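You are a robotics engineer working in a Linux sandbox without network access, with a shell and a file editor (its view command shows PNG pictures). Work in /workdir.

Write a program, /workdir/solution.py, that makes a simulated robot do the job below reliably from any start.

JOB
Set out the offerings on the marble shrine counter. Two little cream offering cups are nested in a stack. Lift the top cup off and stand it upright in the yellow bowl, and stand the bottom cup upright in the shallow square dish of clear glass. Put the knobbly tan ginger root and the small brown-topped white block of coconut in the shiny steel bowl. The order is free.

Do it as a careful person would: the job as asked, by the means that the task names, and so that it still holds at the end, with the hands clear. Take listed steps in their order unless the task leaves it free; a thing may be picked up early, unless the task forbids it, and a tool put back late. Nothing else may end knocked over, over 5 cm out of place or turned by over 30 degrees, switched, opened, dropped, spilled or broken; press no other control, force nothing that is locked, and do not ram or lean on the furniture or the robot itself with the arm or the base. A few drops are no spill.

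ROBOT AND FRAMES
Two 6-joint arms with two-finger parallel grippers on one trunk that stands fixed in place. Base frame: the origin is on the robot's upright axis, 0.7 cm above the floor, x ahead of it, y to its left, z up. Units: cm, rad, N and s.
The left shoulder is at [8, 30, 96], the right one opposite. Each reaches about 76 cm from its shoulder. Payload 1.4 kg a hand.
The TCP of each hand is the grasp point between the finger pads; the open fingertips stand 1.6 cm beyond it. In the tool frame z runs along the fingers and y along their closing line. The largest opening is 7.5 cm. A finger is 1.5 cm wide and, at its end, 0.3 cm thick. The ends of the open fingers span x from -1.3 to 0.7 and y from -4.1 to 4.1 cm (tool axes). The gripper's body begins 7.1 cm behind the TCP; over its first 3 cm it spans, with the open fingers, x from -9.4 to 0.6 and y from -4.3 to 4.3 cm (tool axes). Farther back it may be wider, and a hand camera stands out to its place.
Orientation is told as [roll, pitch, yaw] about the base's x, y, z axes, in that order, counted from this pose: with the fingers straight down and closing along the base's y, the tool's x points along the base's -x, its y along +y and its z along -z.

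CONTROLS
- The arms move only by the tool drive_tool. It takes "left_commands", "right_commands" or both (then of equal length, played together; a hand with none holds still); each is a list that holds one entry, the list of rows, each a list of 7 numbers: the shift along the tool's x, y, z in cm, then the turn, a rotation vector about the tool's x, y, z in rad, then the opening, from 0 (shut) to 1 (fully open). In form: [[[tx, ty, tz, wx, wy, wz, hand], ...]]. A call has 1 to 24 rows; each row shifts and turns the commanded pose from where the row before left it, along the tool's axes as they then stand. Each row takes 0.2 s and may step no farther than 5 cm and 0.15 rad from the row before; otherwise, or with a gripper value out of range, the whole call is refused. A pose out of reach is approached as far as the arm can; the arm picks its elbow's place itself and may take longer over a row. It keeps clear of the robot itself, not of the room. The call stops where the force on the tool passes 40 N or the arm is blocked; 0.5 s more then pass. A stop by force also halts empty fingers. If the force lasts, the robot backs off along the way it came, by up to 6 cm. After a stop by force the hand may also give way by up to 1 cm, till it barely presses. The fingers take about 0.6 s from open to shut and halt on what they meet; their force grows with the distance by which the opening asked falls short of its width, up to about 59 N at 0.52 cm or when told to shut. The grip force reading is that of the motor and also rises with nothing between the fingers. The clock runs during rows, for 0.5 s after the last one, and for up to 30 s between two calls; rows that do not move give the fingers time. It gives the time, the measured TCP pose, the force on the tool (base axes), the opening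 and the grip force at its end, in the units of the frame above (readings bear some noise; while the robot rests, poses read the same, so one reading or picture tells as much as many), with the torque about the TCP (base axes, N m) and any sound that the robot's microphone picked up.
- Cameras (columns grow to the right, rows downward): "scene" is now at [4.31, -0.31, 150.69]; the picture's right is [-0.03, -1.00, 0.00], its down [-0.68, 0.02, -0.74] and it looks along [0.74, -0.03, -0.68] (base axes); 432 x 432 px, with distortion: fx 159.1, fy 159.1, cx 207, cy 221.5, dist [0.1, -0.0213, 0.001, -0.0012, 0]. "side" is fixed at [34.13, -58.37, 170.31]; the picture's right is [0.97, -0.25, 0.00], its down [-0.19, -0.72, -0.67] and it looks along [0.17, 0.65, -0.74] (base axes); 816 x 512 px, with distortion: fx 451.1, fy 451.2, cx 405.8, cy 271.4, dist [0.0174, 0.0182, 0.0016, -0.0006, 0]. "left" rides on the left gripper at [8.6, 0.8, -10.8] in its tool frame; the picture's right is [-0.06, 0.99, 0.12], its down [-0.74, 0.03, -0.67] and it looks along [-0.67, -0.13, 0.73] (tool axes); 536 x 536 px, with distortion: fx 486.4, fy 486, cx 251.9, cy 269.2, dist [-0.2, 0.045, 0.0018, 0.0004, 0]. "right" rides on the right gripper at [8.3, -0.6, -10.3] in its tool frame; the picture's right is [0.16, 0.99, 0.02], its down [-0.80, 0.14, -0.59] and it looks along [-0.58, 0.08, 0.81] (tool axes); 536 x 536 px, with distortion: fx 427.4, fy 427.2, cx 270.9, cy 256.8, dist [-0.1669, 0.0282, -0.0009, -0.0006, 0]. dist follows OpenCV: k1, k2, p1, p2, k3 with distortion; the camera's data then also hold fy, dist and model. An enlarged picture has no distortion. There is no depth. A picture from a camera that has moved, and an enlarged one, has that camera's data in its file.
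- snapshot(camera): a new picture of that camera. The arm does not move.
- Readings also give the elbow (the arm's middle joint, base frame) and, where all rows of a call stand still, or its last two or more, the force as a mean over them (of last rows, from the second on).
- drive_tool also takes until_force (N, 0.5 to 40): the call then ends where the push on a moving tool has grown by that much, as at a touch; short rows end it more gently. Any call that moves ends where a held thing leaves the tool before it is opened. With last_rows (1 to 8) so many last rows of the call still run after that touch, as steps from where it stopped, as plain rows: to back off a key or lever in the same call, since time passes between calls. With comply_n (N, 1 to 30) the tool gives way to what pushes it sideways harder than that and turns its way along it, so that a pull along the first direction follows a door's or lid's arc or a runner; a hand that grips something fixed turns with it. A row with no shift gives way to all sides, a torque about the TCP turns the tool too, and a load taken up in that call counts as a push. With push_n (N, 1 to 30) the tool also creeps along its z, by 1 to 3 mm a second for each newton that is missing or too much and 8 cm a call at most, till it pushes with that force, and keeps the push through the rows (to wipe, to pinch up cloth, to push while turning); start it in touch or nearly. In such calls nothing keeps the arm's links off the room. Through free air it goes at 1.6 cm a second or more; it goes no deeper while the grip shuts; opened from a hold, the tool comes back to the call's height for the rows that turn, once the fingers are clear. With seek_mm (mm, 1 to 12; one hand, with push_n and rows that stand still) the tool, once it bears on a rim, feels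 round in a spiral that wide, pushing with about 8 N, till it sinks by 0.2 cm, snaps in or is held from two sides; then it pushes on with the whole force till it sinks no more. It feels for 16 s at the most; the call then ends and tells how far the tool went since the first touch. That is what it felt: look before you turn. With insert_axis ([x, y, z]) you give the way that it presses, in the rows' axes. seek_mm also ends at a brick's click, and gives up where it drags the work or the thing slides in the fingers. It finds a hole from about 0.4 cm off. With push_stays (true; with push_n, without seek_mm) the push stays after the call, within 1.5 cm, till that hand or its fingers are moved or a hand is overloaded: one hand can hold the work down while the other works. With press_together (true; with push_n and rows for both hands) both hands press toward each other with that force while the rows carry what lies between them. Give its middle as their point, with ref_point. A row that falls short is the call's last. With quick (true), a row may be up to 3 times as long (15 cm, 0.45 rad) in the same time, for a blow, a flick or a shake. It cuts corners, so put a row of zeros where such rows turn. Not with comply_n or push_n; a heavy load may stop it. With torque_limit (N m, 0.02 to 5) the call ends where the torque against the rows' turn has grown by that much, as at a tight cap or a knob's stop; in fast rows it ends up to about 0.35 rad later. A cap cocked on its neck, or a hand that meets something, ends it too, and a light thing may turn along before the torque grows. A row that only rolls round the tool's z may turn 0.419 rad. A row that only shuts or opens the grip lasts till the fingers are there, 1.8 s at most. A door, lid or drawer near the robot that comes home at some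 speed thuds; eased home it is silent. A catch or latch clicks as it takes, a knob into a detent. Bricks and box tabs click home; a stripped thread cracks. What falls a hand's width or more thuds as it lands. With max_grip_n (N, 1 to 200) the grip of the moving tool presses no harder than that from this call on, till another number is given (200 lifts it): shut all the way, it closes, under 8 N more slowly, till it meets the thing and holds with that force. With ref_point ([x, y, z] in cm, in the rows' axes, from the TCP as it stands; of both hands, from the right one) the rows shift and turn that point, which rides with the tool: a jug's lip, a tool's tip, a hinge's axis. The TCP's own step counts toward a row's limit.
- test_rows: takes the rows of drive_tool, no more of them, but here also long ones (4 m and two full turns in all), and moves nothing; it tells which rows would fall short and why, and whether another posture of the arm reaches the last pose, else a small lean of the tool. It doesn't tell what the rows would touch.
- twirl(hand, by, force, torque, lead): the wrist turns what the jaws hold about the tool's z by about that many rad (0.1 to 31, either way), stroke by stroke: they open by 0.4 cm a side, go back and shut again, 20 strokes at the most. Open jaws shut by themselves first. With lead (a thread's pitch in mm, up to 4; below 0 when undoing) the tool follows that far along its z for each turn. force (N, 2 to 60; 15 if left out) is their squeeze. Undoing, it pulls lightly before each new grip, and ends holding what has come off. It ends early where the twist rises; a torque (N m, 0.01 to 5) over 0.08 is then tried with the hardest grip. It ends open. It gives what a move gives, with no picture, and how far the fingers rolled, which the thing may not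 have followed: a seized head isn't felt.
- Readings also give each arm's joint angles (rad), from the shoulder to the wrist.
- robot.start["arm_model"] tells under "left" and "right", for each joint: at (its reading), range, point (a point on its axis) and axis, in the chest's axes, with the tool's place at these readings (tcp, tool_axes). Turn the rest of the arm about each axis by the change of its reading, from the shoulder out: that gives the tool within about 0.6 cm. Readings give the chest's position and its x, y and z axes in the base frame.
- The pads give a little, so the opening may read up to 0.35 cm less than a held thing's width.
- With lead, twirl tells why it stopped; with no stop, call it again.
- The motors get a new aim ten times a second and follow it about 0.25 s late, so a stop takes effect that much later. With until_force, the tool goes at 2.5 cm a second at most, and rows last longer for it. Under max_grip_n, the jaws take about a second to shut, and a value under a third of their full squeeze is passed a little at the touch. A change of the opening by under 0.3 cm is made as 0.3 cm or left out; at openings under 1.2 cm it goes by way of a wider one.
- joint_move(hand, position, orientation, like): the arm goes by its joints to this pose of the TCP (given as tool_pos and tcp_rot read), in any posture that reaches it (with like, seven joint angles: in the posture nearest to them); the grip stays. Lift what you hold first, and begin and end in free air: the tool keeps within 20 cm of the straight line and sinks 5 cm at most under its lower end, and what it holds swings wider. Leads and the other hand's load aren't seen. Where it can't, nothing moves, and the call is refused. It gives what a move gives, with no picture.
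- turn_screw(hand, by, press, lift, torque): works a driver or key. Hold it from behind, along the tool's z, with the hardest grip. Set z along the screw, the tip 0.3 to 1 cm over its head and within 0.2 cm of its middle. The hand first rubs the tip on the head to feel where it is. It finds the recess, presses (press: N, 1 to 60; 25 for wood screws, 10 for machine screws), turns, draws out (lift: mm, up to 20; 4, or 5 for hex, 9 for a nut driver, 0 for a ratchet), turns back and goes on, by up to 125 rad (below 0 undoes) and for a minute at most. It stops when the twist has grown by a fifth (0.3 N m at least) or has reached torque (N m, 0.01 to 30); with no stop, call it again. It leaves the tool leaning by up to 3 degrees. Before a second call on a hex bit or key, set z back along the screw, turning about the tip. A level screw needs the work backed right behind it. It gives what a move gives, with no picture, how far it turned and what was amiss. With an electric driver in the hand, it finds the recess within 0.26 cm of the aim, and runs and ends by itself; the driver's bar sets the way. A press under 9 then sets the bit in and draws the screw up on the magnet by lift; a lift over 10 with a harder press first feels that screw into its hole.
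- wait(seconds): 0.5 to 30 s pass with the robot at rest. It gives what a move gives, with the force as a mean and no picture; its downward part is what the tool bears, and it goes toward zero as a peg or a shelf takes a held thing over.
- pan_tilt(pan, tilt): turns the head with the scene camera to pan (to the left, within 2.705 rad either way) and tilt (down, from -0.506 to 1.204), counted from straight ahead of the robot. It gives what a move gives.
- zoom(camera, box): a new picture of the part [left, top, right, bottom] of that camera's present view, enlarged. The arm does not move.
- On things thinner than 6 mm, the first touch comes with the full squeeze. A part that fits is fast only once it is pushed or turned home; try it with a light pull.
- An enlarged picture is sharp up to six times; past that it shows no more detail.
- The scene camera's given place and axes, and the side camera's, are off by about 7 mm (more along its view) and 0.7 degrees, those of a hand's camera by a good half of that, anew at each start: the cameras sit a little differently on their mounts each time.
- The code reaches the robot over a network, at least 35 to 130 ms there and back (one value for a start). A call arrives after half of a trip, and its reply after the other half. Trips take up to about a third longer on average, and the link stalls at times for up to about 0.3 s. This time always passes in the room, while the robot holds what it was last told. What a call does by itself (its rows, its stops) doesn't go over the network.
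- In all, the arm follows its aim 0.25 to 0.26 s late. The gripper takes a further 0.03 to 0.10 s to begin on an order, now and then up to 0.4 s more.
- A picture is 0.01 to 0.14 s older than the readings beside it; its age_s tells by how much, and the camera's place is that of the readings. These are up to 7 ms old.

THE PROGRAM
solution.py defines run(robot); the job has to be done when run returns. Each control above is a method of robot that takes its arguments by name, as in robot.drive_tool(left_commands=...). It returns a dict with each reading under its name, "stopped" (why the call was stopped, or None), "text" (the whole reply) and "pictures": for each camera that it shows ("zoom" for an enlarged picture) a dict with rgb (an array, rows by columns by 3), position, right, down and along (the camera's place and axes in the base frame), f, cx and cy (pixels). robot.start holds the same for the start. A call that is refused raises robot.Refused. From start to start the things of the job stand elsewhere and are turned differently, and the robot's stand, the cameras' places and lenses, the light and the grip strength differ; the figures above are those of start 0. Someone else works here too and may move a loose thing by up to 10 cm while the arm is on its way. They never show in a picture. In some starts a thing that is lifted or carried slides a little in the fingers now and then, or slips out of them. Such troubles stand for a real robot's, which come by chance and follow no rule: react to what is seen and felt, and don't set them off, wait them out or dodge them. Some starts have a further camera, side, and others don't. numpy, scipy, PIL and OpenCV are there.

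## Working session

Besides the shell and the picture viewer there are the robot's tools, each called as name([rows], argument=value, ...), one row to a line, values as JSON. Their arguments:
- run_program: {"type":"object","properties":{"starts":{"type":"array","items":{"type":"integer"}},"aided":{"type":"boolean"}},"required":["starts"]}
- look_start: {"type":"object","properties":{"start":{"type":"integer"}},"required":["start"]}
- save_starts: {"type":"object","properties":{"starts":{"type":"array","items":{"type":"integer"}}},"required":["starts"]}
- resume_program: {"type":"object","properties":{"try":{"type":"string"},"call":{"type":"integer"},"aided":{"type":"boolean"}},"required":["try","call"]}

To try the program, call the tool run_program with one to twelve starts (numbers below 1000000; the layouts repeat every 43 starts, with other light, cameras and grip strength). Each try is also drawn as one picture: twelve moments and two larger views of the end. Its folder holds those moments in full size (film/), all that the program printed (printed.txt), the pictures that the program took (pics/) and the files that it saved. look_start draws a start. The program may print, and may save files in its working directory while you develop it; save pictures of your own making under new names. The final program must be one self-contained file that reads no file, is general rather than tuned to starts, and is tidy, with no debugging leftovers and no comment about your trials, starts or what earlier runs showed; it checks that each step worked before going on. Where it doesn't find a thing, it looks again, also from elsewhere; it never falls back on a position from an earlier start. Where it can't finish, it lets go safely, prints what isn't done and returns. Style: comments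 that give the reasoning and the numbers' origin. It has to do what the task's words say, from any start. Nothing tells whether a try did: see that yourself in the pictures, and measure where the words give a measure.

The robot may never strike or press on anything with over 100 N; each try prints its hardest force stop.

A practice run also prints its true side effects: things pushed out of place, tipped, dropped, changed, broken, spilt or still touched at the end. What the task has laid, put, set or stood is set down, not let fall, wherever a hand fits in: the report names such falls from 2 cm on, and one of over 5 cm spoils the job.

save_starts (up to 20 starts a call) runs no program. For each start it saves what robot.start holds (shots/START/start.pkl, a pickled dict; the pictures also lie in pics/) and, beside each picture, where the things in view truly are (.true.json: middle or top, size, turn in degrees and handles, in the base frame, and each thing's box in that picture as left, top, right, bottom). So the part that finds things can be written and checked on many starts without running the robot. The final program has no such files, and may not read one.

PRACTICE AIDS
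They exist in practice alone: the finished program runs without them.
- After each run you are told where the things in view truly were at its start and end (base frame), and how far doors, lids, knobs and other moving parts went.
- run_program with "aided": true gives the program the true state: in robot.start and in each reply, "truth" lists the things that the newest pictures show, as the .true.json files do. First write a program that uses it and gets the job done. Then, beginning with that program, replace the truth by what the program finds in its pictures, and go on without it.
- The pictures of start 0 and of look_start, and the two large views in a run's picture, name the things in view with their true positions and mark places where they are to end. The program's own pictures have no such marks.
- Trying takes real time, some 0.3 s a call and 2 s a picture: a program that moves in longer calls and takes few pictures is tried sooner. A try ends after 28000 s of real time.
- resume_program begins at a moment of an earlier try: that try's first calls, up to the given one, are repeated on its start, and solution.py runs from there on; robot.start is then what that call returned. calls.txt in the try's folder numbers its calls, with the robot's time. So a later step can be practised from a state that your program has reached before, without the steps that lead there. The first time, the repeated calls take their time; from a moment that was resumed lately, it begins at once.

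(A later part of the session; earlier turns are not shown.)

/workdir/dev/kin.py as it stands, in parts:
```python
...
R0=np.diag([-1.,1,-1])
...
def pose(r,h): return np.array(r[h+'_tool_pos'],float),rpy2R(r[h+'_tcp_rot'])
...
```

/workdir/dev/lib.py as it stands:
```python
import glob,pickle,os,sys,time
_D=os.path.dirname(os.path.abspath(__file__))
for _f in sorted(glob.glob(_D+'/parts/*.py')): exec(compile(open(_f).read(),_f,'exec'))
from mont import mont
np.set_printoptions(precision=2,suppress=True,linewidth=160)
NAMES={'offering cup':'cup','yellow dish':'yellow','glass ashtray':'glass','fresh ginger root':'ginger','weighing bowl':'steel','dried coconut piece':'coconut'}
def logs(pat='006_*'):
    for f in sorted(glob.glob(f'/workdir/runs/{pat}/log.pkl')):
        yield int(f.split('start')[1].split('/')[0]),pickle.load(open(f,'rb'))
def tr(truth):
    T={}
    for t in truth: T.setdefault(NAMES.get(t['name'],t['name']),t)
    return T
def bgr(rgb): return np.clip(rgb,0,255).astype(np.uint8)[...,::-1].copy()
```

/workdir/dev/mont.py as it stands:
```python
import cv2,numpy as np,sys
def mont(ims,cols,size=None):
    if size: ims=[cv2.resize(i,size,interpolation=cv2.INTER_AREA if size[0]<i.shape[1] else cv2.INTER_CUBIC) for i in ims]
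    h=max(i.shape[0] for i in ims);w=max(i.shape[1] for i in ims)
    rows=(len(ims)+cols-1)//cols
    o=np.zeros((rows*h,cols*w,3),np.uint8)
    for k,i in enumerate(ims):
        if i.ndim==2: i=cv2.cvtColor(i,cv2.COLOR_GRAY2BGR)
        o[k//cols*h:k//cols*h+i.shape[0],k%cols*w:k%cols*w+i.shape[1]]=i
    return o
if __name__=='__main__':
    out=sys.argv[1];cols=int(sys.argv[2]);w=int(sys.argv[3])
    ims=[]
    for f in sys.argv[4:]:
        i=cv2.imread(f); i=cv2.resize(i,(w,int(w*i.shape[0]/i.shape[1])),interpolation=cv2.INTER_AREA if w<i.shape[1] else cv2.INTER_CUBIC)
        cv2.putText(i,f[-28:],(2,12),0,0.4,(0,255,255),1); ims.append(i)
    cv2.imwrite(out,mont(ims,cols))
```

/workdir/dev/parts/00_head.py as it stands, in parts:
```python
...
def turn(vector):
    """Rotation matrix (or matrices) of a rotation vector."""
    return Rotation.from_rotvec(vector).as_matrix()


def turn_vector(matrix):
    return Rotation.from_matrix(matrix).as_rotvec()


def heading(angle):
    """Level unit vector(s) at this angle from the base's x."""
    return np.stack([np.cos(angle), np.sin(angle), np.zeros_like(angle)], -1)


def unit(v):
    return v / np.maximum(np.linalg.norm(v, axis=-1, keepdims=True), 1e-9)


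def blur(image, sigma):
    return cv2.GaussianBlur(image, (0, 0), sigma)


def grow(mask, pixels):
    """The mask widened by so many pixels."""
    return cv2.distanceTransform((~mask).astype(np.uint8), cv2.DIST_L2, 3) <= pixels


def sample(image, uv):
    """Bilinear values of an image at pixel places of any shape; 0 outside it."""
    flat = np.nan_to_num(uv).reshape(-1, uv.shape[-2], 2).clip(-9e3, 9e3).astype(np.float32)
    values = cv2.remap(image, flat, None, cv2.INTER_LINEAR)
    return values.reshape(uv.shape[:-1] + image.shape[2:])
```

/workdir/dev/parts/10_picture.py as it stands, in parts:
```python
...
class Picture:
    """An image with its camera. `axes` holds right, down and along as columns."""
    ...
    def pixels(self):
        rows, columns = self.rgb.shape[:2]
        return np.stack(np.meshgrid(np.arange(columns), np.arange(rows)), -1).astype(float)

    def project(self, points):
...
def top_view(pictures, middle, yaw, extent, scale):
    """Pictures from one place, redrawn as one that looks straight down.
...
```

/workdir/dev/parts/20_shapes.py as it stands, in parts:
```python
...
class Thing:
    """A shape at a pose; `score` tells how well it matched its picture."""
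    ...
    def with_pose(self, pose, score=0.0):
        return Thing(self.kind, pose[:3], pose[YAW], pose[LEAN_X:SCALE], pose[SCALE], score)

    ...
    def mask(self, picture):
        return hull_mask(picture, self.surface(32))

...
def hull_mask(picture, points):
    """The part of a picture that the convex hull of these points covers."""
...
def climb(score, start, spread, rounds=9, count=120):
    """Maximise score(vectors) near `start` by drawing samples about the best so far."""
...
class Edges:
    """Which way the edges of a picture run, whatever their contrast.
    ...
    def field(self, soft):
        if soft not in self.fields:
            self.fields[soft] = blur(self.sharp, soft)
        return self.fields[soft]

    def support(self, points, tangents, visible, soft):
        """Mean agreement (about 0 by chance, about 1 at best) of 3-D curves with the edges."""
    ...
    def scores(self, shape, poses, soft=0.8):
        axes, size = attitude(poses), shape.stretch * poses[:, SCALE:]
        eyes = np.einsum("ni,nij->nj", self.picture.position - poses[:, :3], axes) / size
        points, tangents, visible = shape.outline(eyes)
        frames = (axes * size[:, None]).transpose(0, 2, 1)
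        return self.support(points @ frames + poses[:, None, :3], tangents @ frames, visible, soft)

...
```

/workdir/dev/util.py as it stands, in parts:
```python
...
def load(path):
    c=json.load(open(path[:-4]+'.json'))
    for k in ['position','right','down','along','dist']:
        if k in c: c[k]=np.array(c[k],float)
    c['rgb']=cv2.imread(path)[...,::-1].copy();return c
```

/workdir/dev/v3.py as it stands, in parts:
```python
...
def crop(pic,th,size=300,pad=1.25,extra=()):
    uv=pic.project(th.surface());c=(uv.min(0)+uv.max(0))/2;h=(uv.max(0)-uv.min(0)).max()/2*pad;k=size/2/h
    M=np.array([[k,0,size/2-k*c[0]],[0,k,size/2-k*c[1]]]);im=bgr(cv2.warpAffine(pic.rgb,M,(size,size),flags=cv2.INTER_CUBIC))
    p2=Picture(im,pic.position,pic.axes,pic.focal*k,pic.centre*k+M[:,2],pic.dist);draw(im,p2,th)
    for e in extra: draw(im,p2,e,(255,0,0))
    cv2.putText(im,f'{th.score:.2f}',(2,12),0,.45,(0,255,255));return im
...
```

View /workdir/dev/m.png

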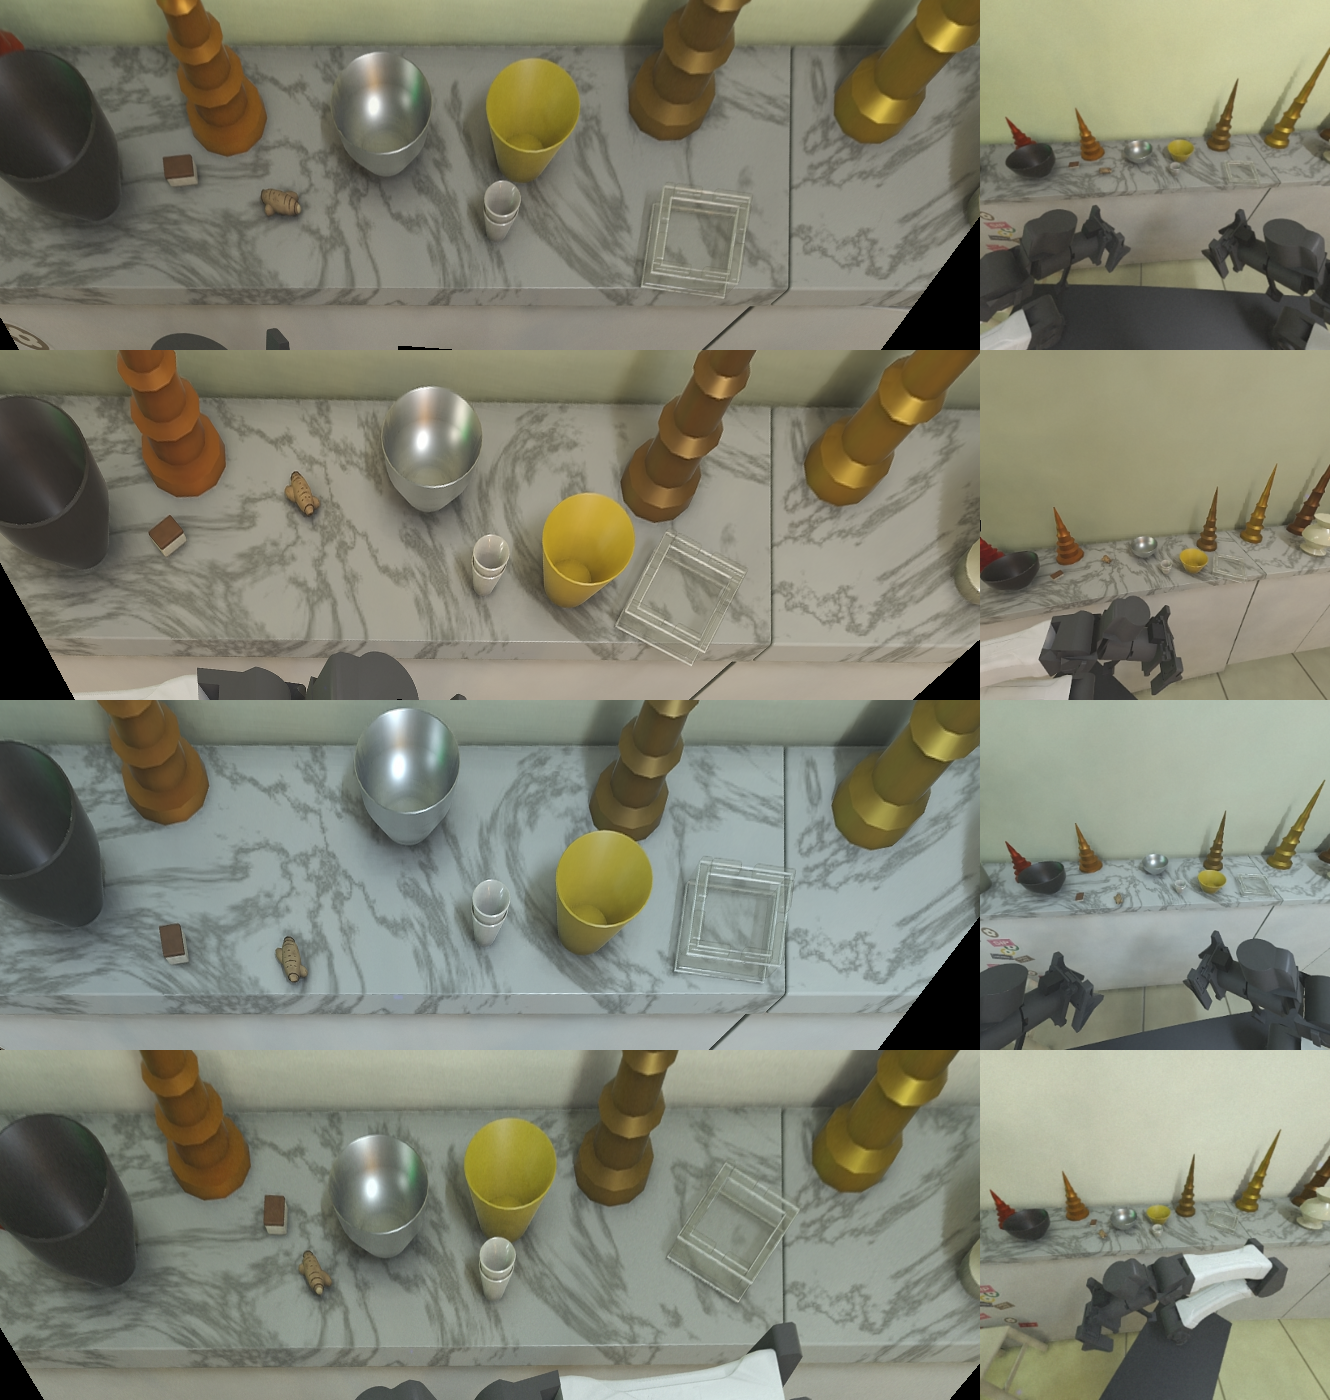

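```bash
cd /workdir/dev && cat > v5.py <<'EOF'
from lib import *
A=[]
for s,L in logs():
    if s!=int(sys.argv[1]): continue
    for n,h,r,p,t in L['hand']:
        im=bgr(p['rgb'])[::-1,::-1].copy();cv2.putText(im,h+' '+n,(4,20),0,.7,(0,255,255),2);A.append(cv2.resize(im,(380,380),interpolation=cv2.INTER_AREA))
cv2.imwrite('m.png',mont(A,4))
EOF
python3 v5.py 47
```

```text
(no output)
```

View /workdir/dev/m.png

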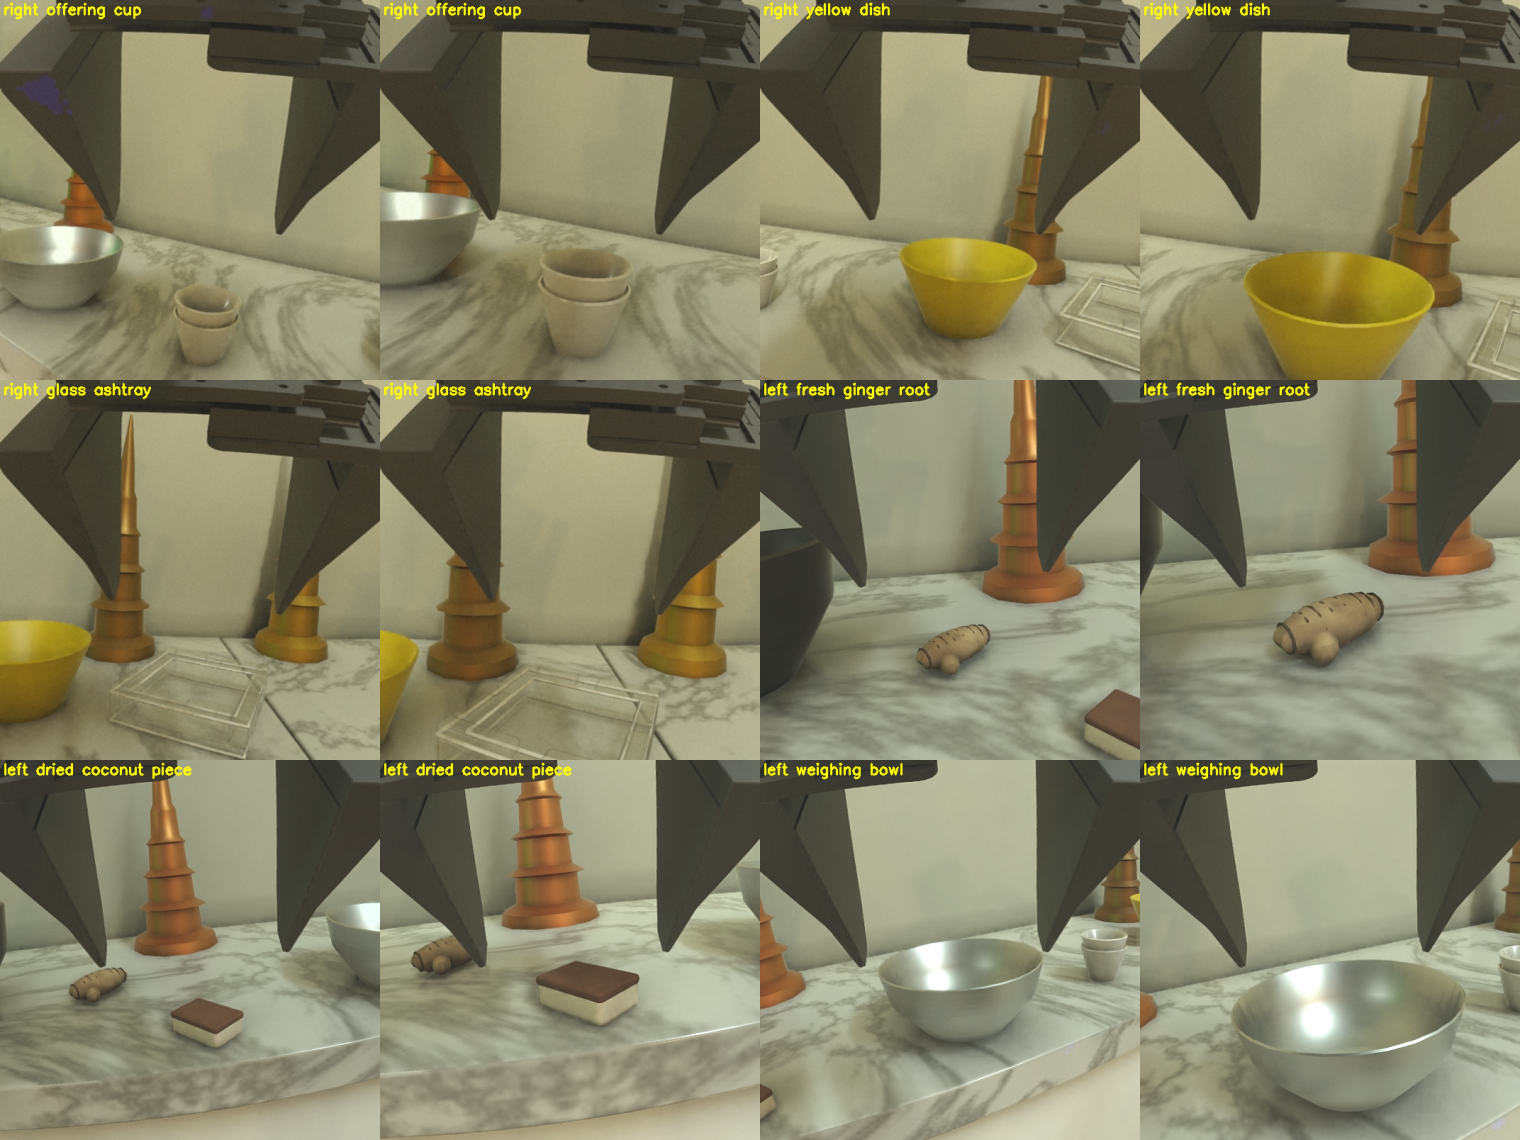

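```bash
cd /workdir/dev && cat > v6.py <<'EOF'
from lib import *
import kin
def toolpic(r,h,p):
    pic=Picture.of(p);tp,tR=kin.pose(r,h)
    return Picture(pic.rgb,(pic.position-tp)@tR,tR.T@pic.axes,pic.focal,pic.centre,pic.dist)
if __name__=='__main__':
  A=[]
  for s,L in logs():
    if s not in (43,44,45): continue
    for h in ('left','right'):
        r,p=L['park'][h];pic=toolpic(r,h,p);print(s,h,pic.position,pic.axes[:,2],pic.focal)
        im=bgr((pic.rgb/255)**.5*290)
        im=cv2.resize(im,None,fx=2,fy=2,interpolation=cv2.INTER_CUBIC)
        for sg in (1,-1):
            w=3.745
            for line in ([(.6,w,-4),(.6,w,1.6),(-.55,w,1.6),(-4.9,w,-3.5),(-9.4,w,-5.2)],[(.6,w+.25,1.6),(.6,w+.5,0),(.6,w+.7,-1),(.6,w+3,-5.5)]):
                P=np.array(line)*[1,sg,1];P=np.vstack([np.linspace(a,b,8) for a,b in zip(P,P[1:])])
                cv2.polylines(im,[np.round(pic.project(P)*2+.5).astype(np.int32)],False,(0,0,255))
        A.append(cv2.resize(im[::-1,::-1][:800],None,fx=.62,fy=.62,interpolation=cv2.INTER_AREA))
  cv2.imwrite('m.png',mont(A,2))
EOF
python3 v6.py
```

```text
43 left [  8.11   0.4  -10.43] [-0.54  0.01  0.84] [484.1 484.7]
43 right [  8.94  -0.25 -10.44] [-0.55 -0.02  0.83] [417.3 417.8]
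44 left [  8.9    1.46 -10.86] [-0.6  -0.03  0.8 ] [454.8 455.8]
44 right [  7.84  -0.33 -10.28] [-0.61  0.11  0.79] [396.7 395.4]
45 left [  7.87   0.4  -10.4 ] [-0.67 -0.1   0.74] [480.8 482.3]
45 right [  8.15  -0.99 -10.42] [-0.65  0.05  0.76] [445.8 445.8]
```

View /workdir/dev/m.png

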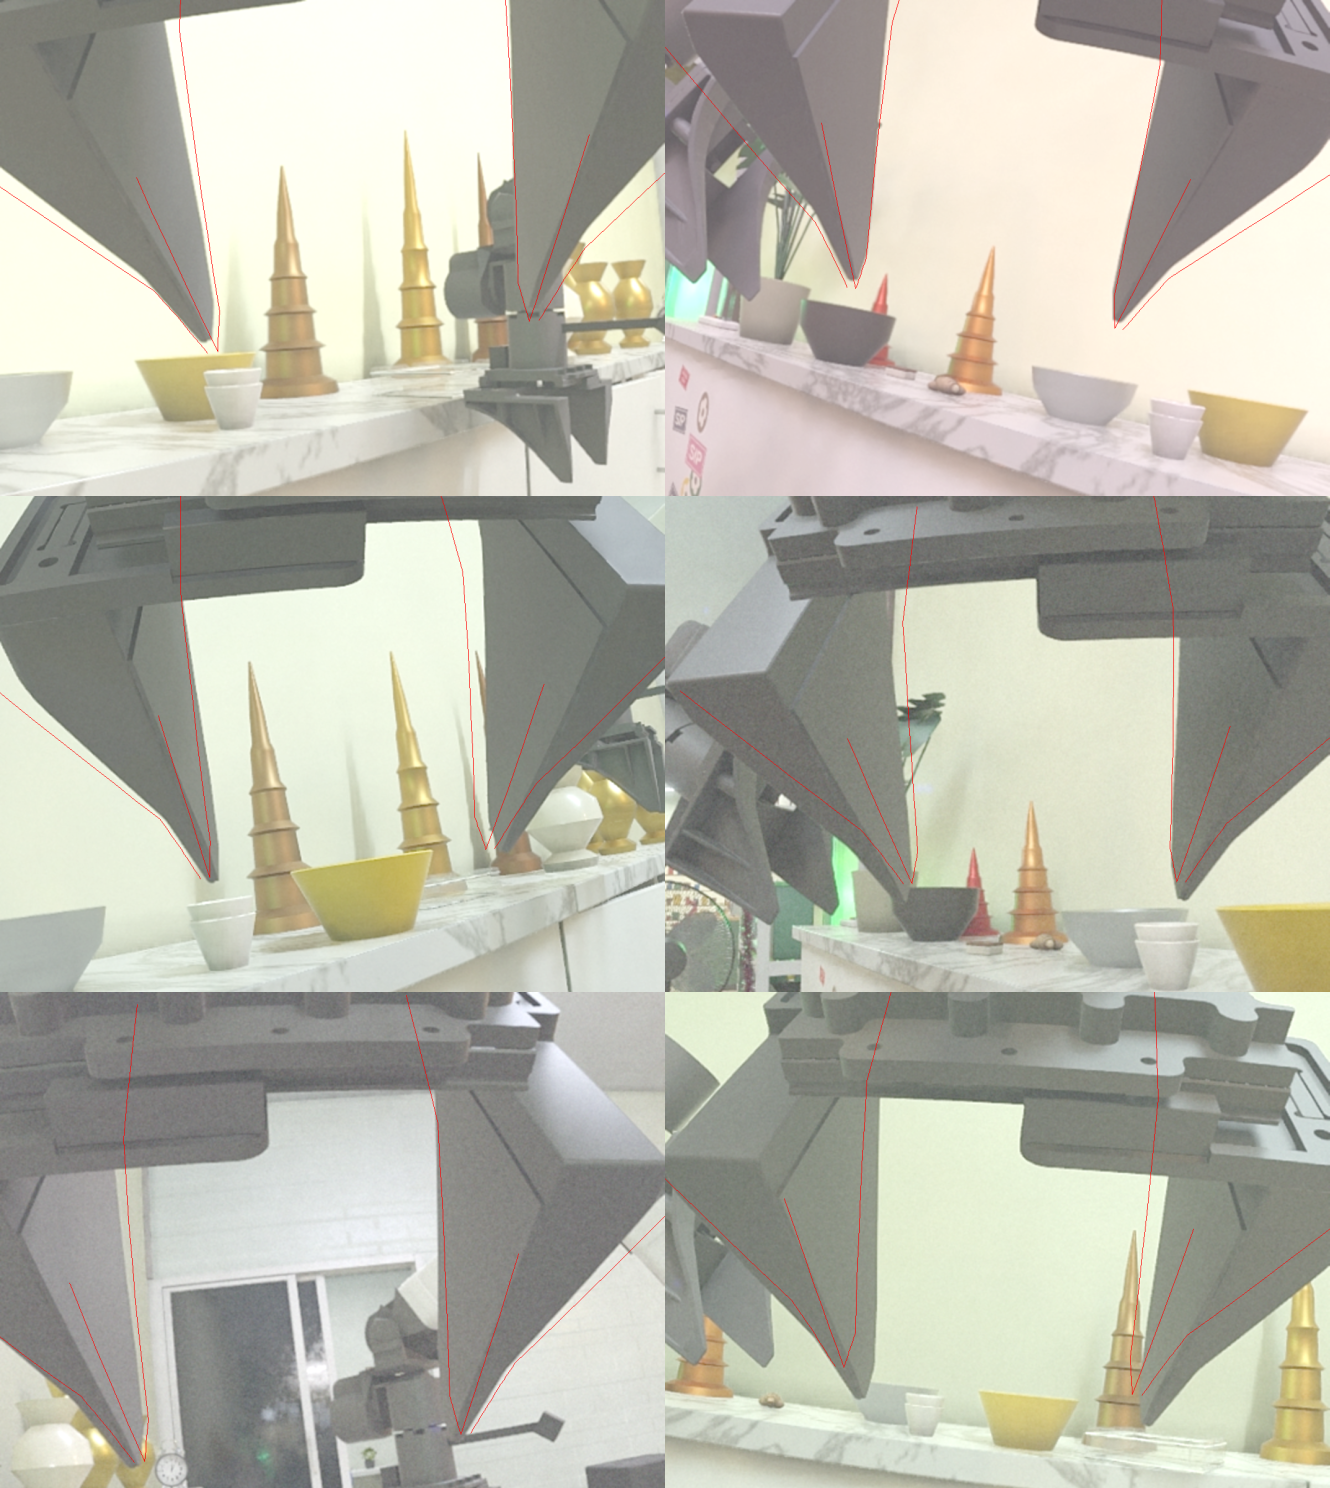

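```bash
cd /workdir/dev && cat > v7.py <<'EOF'
from lib import *
from v6 import toolpic
def curve(g,width):
    # g: tip x far, slope x at z=-3.5, thickness tip, thick at 0, thick at -1.2, thick at -4.5, x of the outer edge
    lines=[[(.6,0,1.6),(g[0],0,1.6),(g[1],0,-3.0)],[(g[6],g[2],1.6),(g[6],g[3],0),(g[6],g[4],-1.2),(g[6],g[5],-4.5)]]
    P=[];T=[]
    for sg in (1,-1):
        for l in lines:
            l=(np.array(l)+[0,width/2,0])*[1,sg,1]
            for a,b in zip(l,l[1:]):
                P.append(np.linspace(a,b,12)[1:-1]);T.append(np.tile(b-a,(10,1)))
    return np.vstack(P),np.vstack(T)
g=np.array([-.55,-4.46,.2,.5,.75,2.5,.6])
D=[]
for s,L in logs():
    for h in ('left','right'):
        ps=[(r,p) for n,hh,r,p,t in L['hand'] if hh==h][:5:2]
        for r,p in ps:
            E=Edges(toolpic(r,h,p));E.field(.8);E.picture.rgb=None
            P,T=curve(g,7.49);vis=np.ones(len(P),bool);t=np.zeros(3);t0=time.time()
            for soft,sp in ((8,.45),(2.5,.15),(.8,.05)):
                t,sc=climb(lambda ts:E.support(P-ts[:,None],T,vis,soft),t,[sp]*3,8,200)
            E.sharp=None;E.fields={.8:E.fields[.8]}
            D.append([s,h,E,t,sc])
print(time.time()-t0)
for it in range(3):
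    def sc(gs):
        out=[]
        for gg in gs:
            P,T=curve(gg,7.49);out.append(np.mean([d[2].support((P-d[3])[None],T,vis,.8)[0] for d in D[::2]]))
        return np.array(out)
    g,v=climb(sc,g,[.08,.2,.03,.03,.03,.05,0],8,30);print(g,v)
    P,T=curve(g,7.49)
    for d in D: d[3],d[4]=climb(lambda ts:d[2].support(P-ts[:,None],T,vis,.8),d[3],[.04]*3,8,200)
for i in range(0,len(D),3): print(*[f'{d[0]} {d[1][0]} {d[3]} {d[4]:.2f} |' for d in D[i:i+3]])
print(np.mean([d[3] for d in D],0),np.std([d[3] for d in D],0))
EOF
python3 v7.py
```

```text
0.06744885444641113
[-0.6  -4.09  0.23  0.51  0.72  2.27  0.6 ] 0.8838494892313401
[-0.72 -3.96  0.24  0.52  0.74  2.16  0.6 ] 0.9455671647155557
[-0.73 -3.93  0.24  0.52  0.74  2.16  0.6 ] 0.9524261760591001
43 l [ 0.11 -0.15  0.32] 0.95 | 43 l [ 0.08 -0.15  0.31] 0.87 | 43 l [ 0.11 -0.07  0.31] 1.00 |
43 r [ 0.32 -0.07 -0.01] 1.01 | 43 r [ 0.29 -0.07 -0.03] 1.03 | 43 r [ 0.22 -0.05 -0.02] 1.01 |
44 l [-0.27  0.2   0.17] 1.00 | 44 l [-0.33  0.25  0.18] 0.97 | 44 l [-0.32  0.25  0.21] 1.00 |
44 r [-0.58 -0.07  0.04] 0.90 | 44 r [-0.67 -0.04  0.04] 0.96 | 44 r [-0.66 -0.12  0.04] 0.88 |
45 l [ 0.02 -0.2  -0.33] 0.94 | 45 l [ 0.05 -0.19 -0.32] 0.92 | 45 l [ 0.01 -0.2  -0.33] 0.92 |
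46 l [-0.46  0.18  0.89] 0.93 | 46 l [-0.47  0.24  0.83] 0.96 | 46 l [-0.47  0.23  0.83] 0.98 |
46 r [-0.4   0.32  0.22] 0.98 | 46 r [-0.49  0.3   0.22] 1.01 | 46 r [-0.48  0.28  0.26] 0.97 |
47 l [ 0.06 -0.04  0.17] 0.94 | 47 l [-0.11  0.01  0.14] 0.97 | 47 l [-0.06 -0.04  0.11] 0.95 |
47 r [ 0.14 -0.19  0.03] 0.99 | 47 r [ 0.08 -0.17  0.05] 0.98 | 47 r [ 0.13 -0.16  0.01] 0.94 |
48 l [-0.26 -0.14  0.16] 0.96 | 48 l [-0.24 -0.13  0.18] 0.98 | 48 l [-0.25  0.02  0.18] 0.86 |
48 r [-0.21  0.24 -0.25] 1.01 | 48 r [-0.27  0.24 -0.29] 1.01 | 48 r [-0.26  0.24 -0.3 ] 0.99 |
49 l [0.13 0.56 0.22] 1.00 | 49 l [0.12 0.54 0.28] 0.97 | 49 l [0.13 0.56 0.24] 0.96 |
49 r [-0.62 -0.18  0.65] 0.89 | 49 r [-0.64 -0.17  0.66] 0.92 | 49 r [-0.7  -0.15  0.66] 0.90 |
50 l [0.51 0.25 0.28] 1.00 | 50 l [0.46 0.26 0.23] 0.80 | 50 l [0.47 0.24 0.3 ] 1.00 |
50 r [-0.27  0.52  0.39] 0.95 | 50 r [-0.36  0.53  0.35] 0.98 | 50 r [-0.37  0.51  0.38] 0.94 |
51 l [-0.12 -0.02 -0.12] 0.99 | 51 l [-0.16 -0.01 -0.13] 0.84 | 51 l [-0.12 -0.05 -0.1 ] 1.01 |
51 r [ 0.41  0.06 -0.52] 0.99 | 51 r [ 0.4   0.1  -0.49] 0.94 | 51 r [ 0.39  0.08 -0.53] 0.92 |
52 l [ 0.2  -0.16  0.46] 0.98 | 52 l [ 0.19 -0.16  0.43] 0.98 | 52 l [ 0.17 -0.16  0.43] 1.01 |
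52 r [-0.44 -0.18 -0.33] 0.97 | 52 r [-0.41 -0.11 -0.37] 0.99 | 52 r [-0.42 -0.17 -0.36] 1.01 |
54 l [-0.52  0.1  -0.  ] 1.02 | 54 l [-0.56  0.11 -0.04] 0.86 | 54 l [-0.52  0.12 -0.02] 1.03 |
54 r [ 0.37 -0.21 -0.32] 0.93 | 54 r [ 0.41 -0.16 -0.35] 0.98 | 54 r [ 0.37 -0.25 -0.28] 0.93 |
58 r [-0.25 -0.29  0.  ] 1.01 | 58 r [-0.22 -0.28  0.01] 0.99 | 58 r [-0.24 -0.24  0.  ] 0.93 |
[-0.12  0.04  0.09] [0.34 0.23 0.33]
```

```bash
cd /workdir/dev && cat > v8.py <<'EOF'
from lib import *
from v6 import toolpic
from v3 import draw
import kin
FINGER_EDGES=[[(.6,0,1.6),(-.73,0,1.6),(-3.93,0,-3.0)],[(.6,.24,1.6),(.6,.52,0),(.6,.74,-1.2),(.6,2.16,-4.5)]]
def fcurve(width):
    P=[];T=[]
    for sg in (1,-1):
        for l in FINGER_EDGES:
            l=(np.array(l)+[0,width/2,0])*[1,sg,1]
            for a,b in zip(l,l[1:]):
                P.append(np.linspace(a,b,12)[1:-1]);T.append(np.tile(b-a,(10,1)))
    return np.vstack(P),np.vstack(T)
def mount(pic):
    E=Edges(pic);P,T=fcurve(7.49);vis=np.ones(len(P),bool);t=np.zeros(3)
    for soft,sp in ((8,.45),(2.5,.15),(.8,.06)):
        t,sc=climb(lambda ts:E.support(P-ts[:,None],T,vis,soft),t,[sp]*3,9,300)
    return t
def placed(pic,p,R):
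    return Picture(pic.rgb,p+R@pic.position,R@pic.axes,pic.focal,pic.centre,pic.dist)
def veins(grey,ok):
    w=ok.astype(np.float32)
    return (blur(grey*w,1.0)/(blur(w,1.0)+1e-4)-blur(grey*w,5)/(blur(w,5)+1e-4))*w
def marble_like(rgb,white):
    lg=np.log((blur(rgb,1.5)+3)/white)
    return (np.abs(lg[...,0]-lg[...,2])<.3)&(lg[...,1]>-.75)
def locate(chart,bare,z0,tool,p,R,window,dbg=None):
    small=Picture(cv2.resize(tool.rgb,None,fx=.5,fy=.5,interpolation=cv2.INTER_AREA),tool.position,tool.axes,tool.focal/2,tool.centre/2-.25,tool.dist)
    P,_=fcurve(7.49);hid=grow(hull_mask(small,np.vstack([P[:50],[.6,7,-6],[-9,3.7,-6]]))|hull_mask(small,np.vstack([P[50:],[.6,-7,-6],[-9,-3.7,-6]])),3)
    grey=np.log(small.rgb.mean(-1)+10);cg=np.dstack([np.log(chart.rgb.mean(-1)+10),bare.astype(np.float32)])
    rays=small.rays(small.pixels());seen=None
    rng=np.random.default_rng(0)
    for win in (window,6,3):
        cam=placed(small,p,R);d=rays@R.T;ground=cam.position+d*(z0-cam.position[2])/np.minimum(d[...,2:],-1e-3)
        dr=sample(cg,chart.project(ground));ok=(dr[...,1]>.99)&(d[...,2]<-.1)
        if seen is None:
            white=np.median(small.rgb[ok&~hid],0);seen=veins(grey,~grow(hid|~marble_like(small.rgb,white),2))
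            seen=np.pad(seen,60)
        drawn=veins(dr[...,0],ok&~hid if win<10 else ok)
        hh,hw=8,14;cover=cv2.blur((ok&~hid if win<10 else ok).astype(np.float32),(2*hw+1,2*hh+1));G=[];U=[];Q=[]
        for v in range(hh,len(ok)-hh,7):
            for u in range(hw,len(ok)-hw,12):
                if cover[v,u]<.8 or not ok[v,u]: continue
                resp=cv2.matchTemplate(seen[v+60-hh-win:v+61+hh+win,u+60-hw-win:u+61+hw+win],drawn[v-hh:v+hh+1,u-hw:u+hw+1],cv2.TM_CCOEFF_NORMED)
                j,i=np.unravel_index(resp[1:-1,1:-1].argmax(),(2*win-1,)*2);n=resp[j:j+3,i:i+3]
                if n[1,1]<.5 or n.argmax()!=4: continue
                du=(n[1,2]-n[1,0])/(4*n[1,1]-2*n[1,0]-2*n[1,2]+1e-6);dv=(n[2,1]-n[0,1])/(4*n[1,1]-2*n[0,1]-2*n[2,1]+1e-6)
                G.append(ground[v,u]);U.append((u+i+1-win+du,v+j+1-win+dv));Q.append(n[1,1])
        if len(G)<6: return p,R,0,0
        G,U=np.array(G),np.array(U)
        def res(x): return placed(small,p+x[:3],turn(x[3:])@R).project(G)-U
        sig=np.array([1.5,1.5,1.,.06,.06,.06])*win/48+np.array([.2,.2,.2,.01,.01,.01])
        r0=res(np.zeros(6));J=np.stack([(res(e*1e-3)-r0)*1e3 for e in np.diag(sig)],-1)
        pick=rng.integers(len(G),size=(1500,3));A=J[pick].reshape(-1,6,6);b=r0[pick].reshape(-1,6,1);At=A.transpose(0,2,1)
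        X_=-np.linalg.solve(At@A+np.eye(6),At@b)[...,0]
        tol=3 if win>10 else 1.2
        e=np.linalg.norm(r0+np.einsum('nij,kj->kni',J,X_),axis=-1);k=(np.maximum(1-(e/tol)**2,0).sum(1)-.1*(X_**2).sum(1)).argmax();inl=e[k]<tol
        x=least_squares(lambda x:np.r_[res(x*sig)[inl].ravel(),x],X_[k],loss='soft_l1',f_scale=.5).x*sig
        e=np.linalg.norm(res(x),axis=1)
        p,R=p+x[:3],turn(x[3:])@R
        if dbg is not None: dbg.append((int(inl.sum()),len(G)))
    return p,R,int((e<.8).sum()),np.median(e)
if __name__=='__main__':
  A=[];OUT=[]
  for s,L in logs():
    T=tr(L['truth']);yaw=np.radians(T['cup']['yaw']-180);z0=T['steel']['foot_top_z'][0]
    o=np.array(T['cup']['centre']);o[2]=z0
    v=top_view([Picture.of(t) for t in L['tiles']],o+9*heading(yaw),yaw,(140,50),10);E=Edges(v);F={}
    for k in ['stack','yellow','steel','glass','coconut']:
        t=T['cup' if k=='stack' else k];th=Thing(k,[*t['centre'][:2],z0],np.radians(t['yaw']),scale=t['size'][0]/12 if k=='glass' else 1)
        g=np.array([th.pose+[a,b,0,0,0,0,0] for a in np.arange(-4,4,.15) for b in np.arange(-3,3,.15)]);b=g[E.scores(th.shape,g,1.5).argmax()]
        F[k]=E.fit(th.with_pose(b),[.3,.3,0,.1,0,0,.03],1.5)
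    gx=np.abs(cv2.Sobel(blur(np.log(v.rgb.mean(-1)+10),2),-1,1,0));prof=np.median(gx[:,200:-200],1);c=np.convolve(prof,np.ones(365),'valid').argmax()
    bad=~v.valid;bad[:c+5]=1;bad[c+335:]=1;bad|=~marble_like(v.rgb,np.median(v.rgb[~bad],0))
    for f in F.values(): bad|=f.mask(v)
    bare=~grow(bad,3);M={}
    for n,h,r,p,t in L['hand']:
        tool=toolpic(r,h,p)
        if h not in M: M[h]=mount(tool)
        tool.position+=M[h];p0,R0=kin.pose(r,h);t0=time.time();dbg=[]
        p1,R1,cnt,e=locate(v,bare,z0,tool,p0,R0,48,dbg)
        print(s,h[0],n[:6],(p1-p0).round(1),np.degrees(turn_vector(R1@R0.T)).round(1),cnt,round(e,2),dbg,round(time.time()-t0,1))
        cam=placed(tool,p1,R1);cam.rgb=cam.rgb.astype(np.uint8);OUT.append((s,n,h,cam,F,cnt,p1,R1,p0,R0))
  pickle.dump([(s,n,h,(c.rgb,c.position,c.axes,c.focal,c.centre,c.dist),{k:f.pose for k,f in F.items()},*r) for s,n,h,c,F,*r in OUT],open('reg.pkl','wb'))
EOF
python3 v8.py > out.txt; head -60 out.txt
```

```text
43 r offeri [ 0.6 -0.6  0.2] [-1.3 -1.1  1.1] 152 0.1 [(150, 182), (157, 175), (159, 169)] 0.2
43 r offeri [ 0.7 -0.6  0.2] [-1.3 -1.   1.2] 162 0.12 [(160, 211), (168, 189), (166, 184)] 0.2
43 r yellow [ 0.6 -0.6  0.3] [-1.4 -0.9  1. ] 151 0.12 [(162, 211), (149, 177), (158, 169)] 0.2
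43 r yellow [ 0.7 -0.7  0.1] [-1.7 -1.   1. ] 65 0.14 [(62, 103), (69, 82), (70, 77)] 0.1
43 r glass  [ 0.5 -0.5  0.3] [-1.3 -0.5  1. ] 66 0.11 [(68, 69), (67, 70), (67, 69)] 0.1
43 r glass  [ 0.5 -0.6  0.3] [-1.2 -0.5  1.1] 84 0.13 [(84, 96), (86, 92), (87, 91)] 0.2
43 l fresh  [ 0.8 -0.8 -0.3] [-2.   1.   1.9] 213 0.18 [(207, 245), (220, 248), (224, 243)] 0.3
43 l fresh  [ 0.9 -0.8 -0.2] [-2.   1.1  1.9] 205 0.28 [(204, 294), (218, 265), (222, 257)] 0.3
43 l dried  [ 1.  -1.1 -0.3] [-2.6  0.3  1.7] 191 0.18 [(172, 210), (195, 214), (198, 208)] 0.2
43 l dried  [ 1.1 -1.2 -0.2] [-2.7  0.4  1.6] 191 0.34 [(141, 270), (201, 249), (214, 240)] 0.4
43 l weighi [ 0.8 -0.7 -0.3] [-1.5  1.4  1.7] 193 0.14 [(190, 211), (199, 214), (202, 209)] 0.3
43 l weighi [ 0.8 -0.6 -0.4] [-1.7  1.5  1.6] 60 0.32 [(74, 108), (66, 86), (67, 81)] 0.1
44 r offeri [-2.  -0.1 -0.3] [1.9 0.5 0.6] 83 0.16 [(104, 160), (85, 104), (87, 97)] 0.2
44 r offeri [-2.2 -0.3 -0.2] [1.8 0.4 0.5] 126 0.3 [(128, 197), (131, 165), (134, 153)] 0.2
44 r yellow [-1.8  0.4 -0.1] [2.1 0.3 0.5] 32 0.22 [(51, 82), (31, 46), (33, 46)] 0.1
44 r yellow [-1.7  0.5 -0.6] [2.6 0.1 0.4] 25 0.27 [(30, 75), (26, 37), (25, 36)] 0.1
44 r glass  [-1.7  0.4 -0.1] [ 2.3 -1.2  0.8] 71 0.25 [(61, 82), (76, 87), (77, 85)] 0.2
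44 r glass  [-1.9  0.3 -0.2] [ 2.5 -1.2  1.1] 22 0.53 [(23, 57), (17, 32), (24, 27)] 0.1
44 l fresh  [-2.  -1.2 -0.8] [ 1.6  2.4 -4. ] 151 0.18 [(116, 155), (155, 174), (160, 168)] 0.3
44 l fresh  [-2.2 -1.2 -0.8] [ 1.5  2.6 -4.2] 159 0.32 [(120, 224), (161, 207), (173, 201)] 0.2
44 l dried  [-1.8 -1.3 -0.8] [ 1.4  2.5 -4.2] 184 0.14 [(180, 204), (195, 214), (193, 210)] 0.2
44 l dried  [-1.9 -1.3 -0.7] [ 1.4  2.4 -4.2] 186 0.24 [(141, 242), (192, 226), (199, 216)] 0.2
44 l weighi [-1.7 -0.6 -0.9] [ 2.4  1.9 -3.7] 145 0.17 [(135, 179), (144, 186), (150, 170)] 0.2
44 l weighi [-1.9 -0.7 -1. ] [ 2.5  1.9 -3.9] 80 0.18 [(45, 96), (78, 94), (82, 87)] 0.1
45 l offeri [-0.7  0.9  0.1] [ 0.5  0.1 -3.2] 42 0.41 [(55, 84), (55, 72), (55, 65)] 0.1
45 l offeri [-0.8  1.   0.1] [ 0.4  0.2 -3. ] 61 0.37 [(68, 114), (61, 91), (66, 78)] 0.1
45 l yellow [-0.7  1.2 -0. ] [ 0.4 -0.1 -2.9] 17 0.32 [(18, 49), (19, 26), (19, 21)] 0.1
45 l yellow [-0.6  1.4 -0.1] [ 0.4 -0.  -3.3] 20 0.55 [(24, 44), (22, 37), (22, 33)] 0.1
45 l glass  [-0.8  1.3  0. ] [ 0.7  0.1 -2.9] 30 0.24 [(36, 50), (31, 38), (31, 38)] 0.1
45 l glass  [-0.6  1.4 -0.2] [ 1.5 -0.  -3. ] 45 0.25 [(52, 77), (46, 56), (46, 52)] 0.1
45 l fresh  [-0.5  0.7  0. ] [ 0.   0.  -3.3] 115 0.16 [(123, 139), (120, 137), (123, 133)] 0.2
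45 l fresh  [-0.6  0.7 -0. ] [-0.1 -0.  -3.2] 150 0.22 [(156, 195), (156, 177), (157, 168)] 0.2
45 l dried  [-0.5  0.7  0.1] [-0.4 -0.  -3.3] 69 0.23 [(79, 100), (75, 91), (75, 85)] 0.1
45 l dried  [-0.3  0.8 -0.2] [-0.2 -0.2 -3.4] 83 0.4 [(95, 148), (96, 125), (93, 117)] 0.2
45 l weighi [-0.8  0.8  0. ] [ 0.2  0.  -3.1] 63 0.14 [(65, 74), (64, 69), (64, 68)] 0.1
45 l weighi [-1.   1.   0.3] [ 0.   0.5 -3.2] 36 0.19 [(46, 69), (36, 51), (40, 46)] 0.1
46 r offeri [-1.1 -0.2  1.2] [ 2.9 -2.4 -0.6] 111 0.17 [(137, 166), (122, 139), (123, 133)] 0.2
46 r offeri [-0.9 -0.2  1. ] [ 3.  -2.5 -0.5] 130 0.14 [(158, 200), (134, 149), (134, 144)] 0.2
46 r yellow [-0.9 -0.5  1.1] [ 2.6 -3.4 -0.3] 102 0.25 [(123, 144), (101, 111), (107, 111)] 0.2
46 r yellow [-0.5 -1.2  1.1] [ 2.9 -3.3 -0.1] 17 0.33 [(28, 58), (18, 29), (21, 25)] 0.1
46 r glass  [-0.7 -0.9  1.3] [ 1.1 -3.9 -0.5] 100 0.16 [(94, 112), (98, 114), (104, 112)] 0.2
46 r glass  [-0.7 -0.9  1.3] [ 1.1 -3.8 -0.6] 61 0.42 [(69, 111), (59, 79), (71, 80)] 0.1
46 l fresh  [-0.3 -0.4 -0. ] [1.1 0.7 0.7] 145 0.24 [(155, 165), (159, 170), (159, 168)] 0.2
46 l fresh  [-0.3 -0.4 -0.1] [1.1 0.6 0.8] 154 0.25 [(159, 199), (168, 195), (176, 194)] 0.2
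46 l dried  [-0.5 -0.3  0.1] [0.9 0.7 0.7] 94 0.28 [(111, 129), (112, 122), (111, 120)] 0.2
46 l dried  [-0.4 -0.3 -0. ] [0.8 0.6 0.5] 81 0.24 [(91, 128), (87, 100), (89, 97)] 0.2
46 l weighi [-0.2 -0.3 -0.2] [1.3 0.3 1.1] 50 0.18 [(49, 56), (51, 56), (52, 55)] 0.1
46 l weighi [0. 0. 0.] [0. 0. 0.] 0 0 [] 0.0
47 r offeri [ 0.3 -0.1  1.1] [ 1.2 -3.2  2.9] 102 0.17 [(107, 162), (104, 118), (103, 111)] 0.2
47 r offeri [ 0.4 -0.1  1.1] [ 1.2 -3.1  2.9] 121 0.15 [(128, 198), (123, 138), (123, 133)] 0.2
47 r yellow [ 0.6 -0.6  1.4] [ 0.5 -3.5  2.7] 87 0.3 [(97, 138), (97, 118), (100, 114)] 0.2
47 r yellow [ 0.6 -0.6  1.3] [ 0.2 -3.8  2.5] 53 0.31 [(65, 122), (59, 67), (61, 67)] 0.1
47 r glass  [ 0.6 -1.1  1.4] [-0.7 -3.9  3. ] 65 0.16 [(75, 107), (66, 75), (67, 72)] 0.1
47 r glass  [ 0.9 -1.   1.3] [-1.  -3.5  2.8] 34 0.22 [(34, 69), (38, 51), (41, 43)] 0.1
47 l fresh  [ 0.6  0.  -0.5] [0.7 2.6 1.3] 198 0.18 [(200, 241), (215, 245), (215, 233)] 0.3
47 l fresh  [ 0.8  0.1 -0.4] [0.7 2.5 1.3] 239 0.24 [(230, 305), (246, 291), (249, 277)] 0.3
47 l dried  [ 0.7  0.2 -0.5] [1.3 2.2 1.7] 75 0.29 [(80, 112), (81, 104), (83, 98)] 0.1
47 l dried  [ 0.6  0.3 -0.4] [1.3 2.3 1.6] 65 0.32 [(67, 107), (69, 87), (72, 80)] 0.1
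47 l weighi [ 0.8  0.4 -0.4] [2.1 1.7 1.5] 53 0.17 [(50, 98), (57, 67), (56, 61)] 0.1
47 l weighi [ 0.9  0.4 -0.4] [2.2 1.7 1.5] 61 0.23 [(52, 124), (63, 86), (65, 78)] 0.2
numpy/_core/fromnumeric.py:3860: RuntimeWarning: Mean of empty slice.
  return _methods._mean(a, axis=axis, dtype=dtype,
numpy/_core/_methods.py:136: RuntimeWarning: invalid value encountered in divide
  ret = um.true_divide(
```

```bash
cd /workdir/dev && python3 - <<'EOF'
import pickle,numpy as np
D=pickle.load(open('reg.pkl','rb'))
print(np.array([d[5] for d in D]).reshape(-1,12))
EOF
cat > v9.py <<'EOF'
from lib import *
from v3 import draw,crop
D=pickle.load(open('reg.pkl','rb'));A=[];S={}
for i,(s,n,h,c,F,cnt,p1,R1,p0,R0) in enumerate(D):
    k=NAMES[n];k='stack' if k=='cup' else k
    if k=='ginger' or cnt<25: continue
    cam=Picture(*c);th=Thing(k,[0,0,0]).with_pose(F[k])
    f=Edges(cam).fit(th,[.4,.4,.15,.1,0,0,.02],5)
    u=unit((th.place-cam.position)*[1,1,0]);d=f.place-th.place
    S.setdefault(k,[]).append([d@u,d@np.cross(UP,u),d[2],f.scale/th.scale,f.score])
    if s in (43,49) : A.append(crop(cam,f,300,extra=[th])[::-1,::-1])
for k in S: print(k,np.median(S[k],0),np.std(S[k],0))
cv2.imwrite('m.png',mont(A,5))
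EOF
python3 v9.py
```

```text
[[152 162 151  65  66  84 213 205 191 191 193  60]
 [ 83 126  32  25  71  22 151 159 184 186 145  80]
 [ 42  61  17  20  30  45 115 150  69  83  63  36]
 [111 130 102  17 100  61 145 154  94  81  50   0]
 [102 121  87  53  65  34 198 239  75  65  53  61]
 [147 166  97  49  65  43 108 144 176 204  85  22]
 [104 141  38  29  58  50 231 263 225 244 161  40]
 [ 93 103  97  13  60  64 114 153 114 112 103  35]
 [107 132  49  40  63  56 124  77 103  81   0   0]
 [ 89  93  35  51 110  49 204 243  92  70 193 128]
 [ 68  74  57  19  87  60 150 152  75  59  92  19]
 [ 74  80  58   7  79  69  85 120  92 119  50  29]]
stack [-0.17 -0.03  0.01  1.01  0.64] [0.06 0.02 0.03 0.   0.04]
yellow [-0.1  -0.26 -0.05  0.99  0.67] [0.19 0.13 0.03 0.01 0.07]
glass [0.16 0.28 0.14 1.02 0.53] [0.23 0.21 0.06 0.01 0.06]
coconut [ 0.26  0.11 -0.06  0.98  0.64] [0.22 0.09 0.05 0.01 0.06]
steel [-0.08 -0.05 -0.03  1.    0.57] [0.09 0.16 0.03 0.01 0.05]
```

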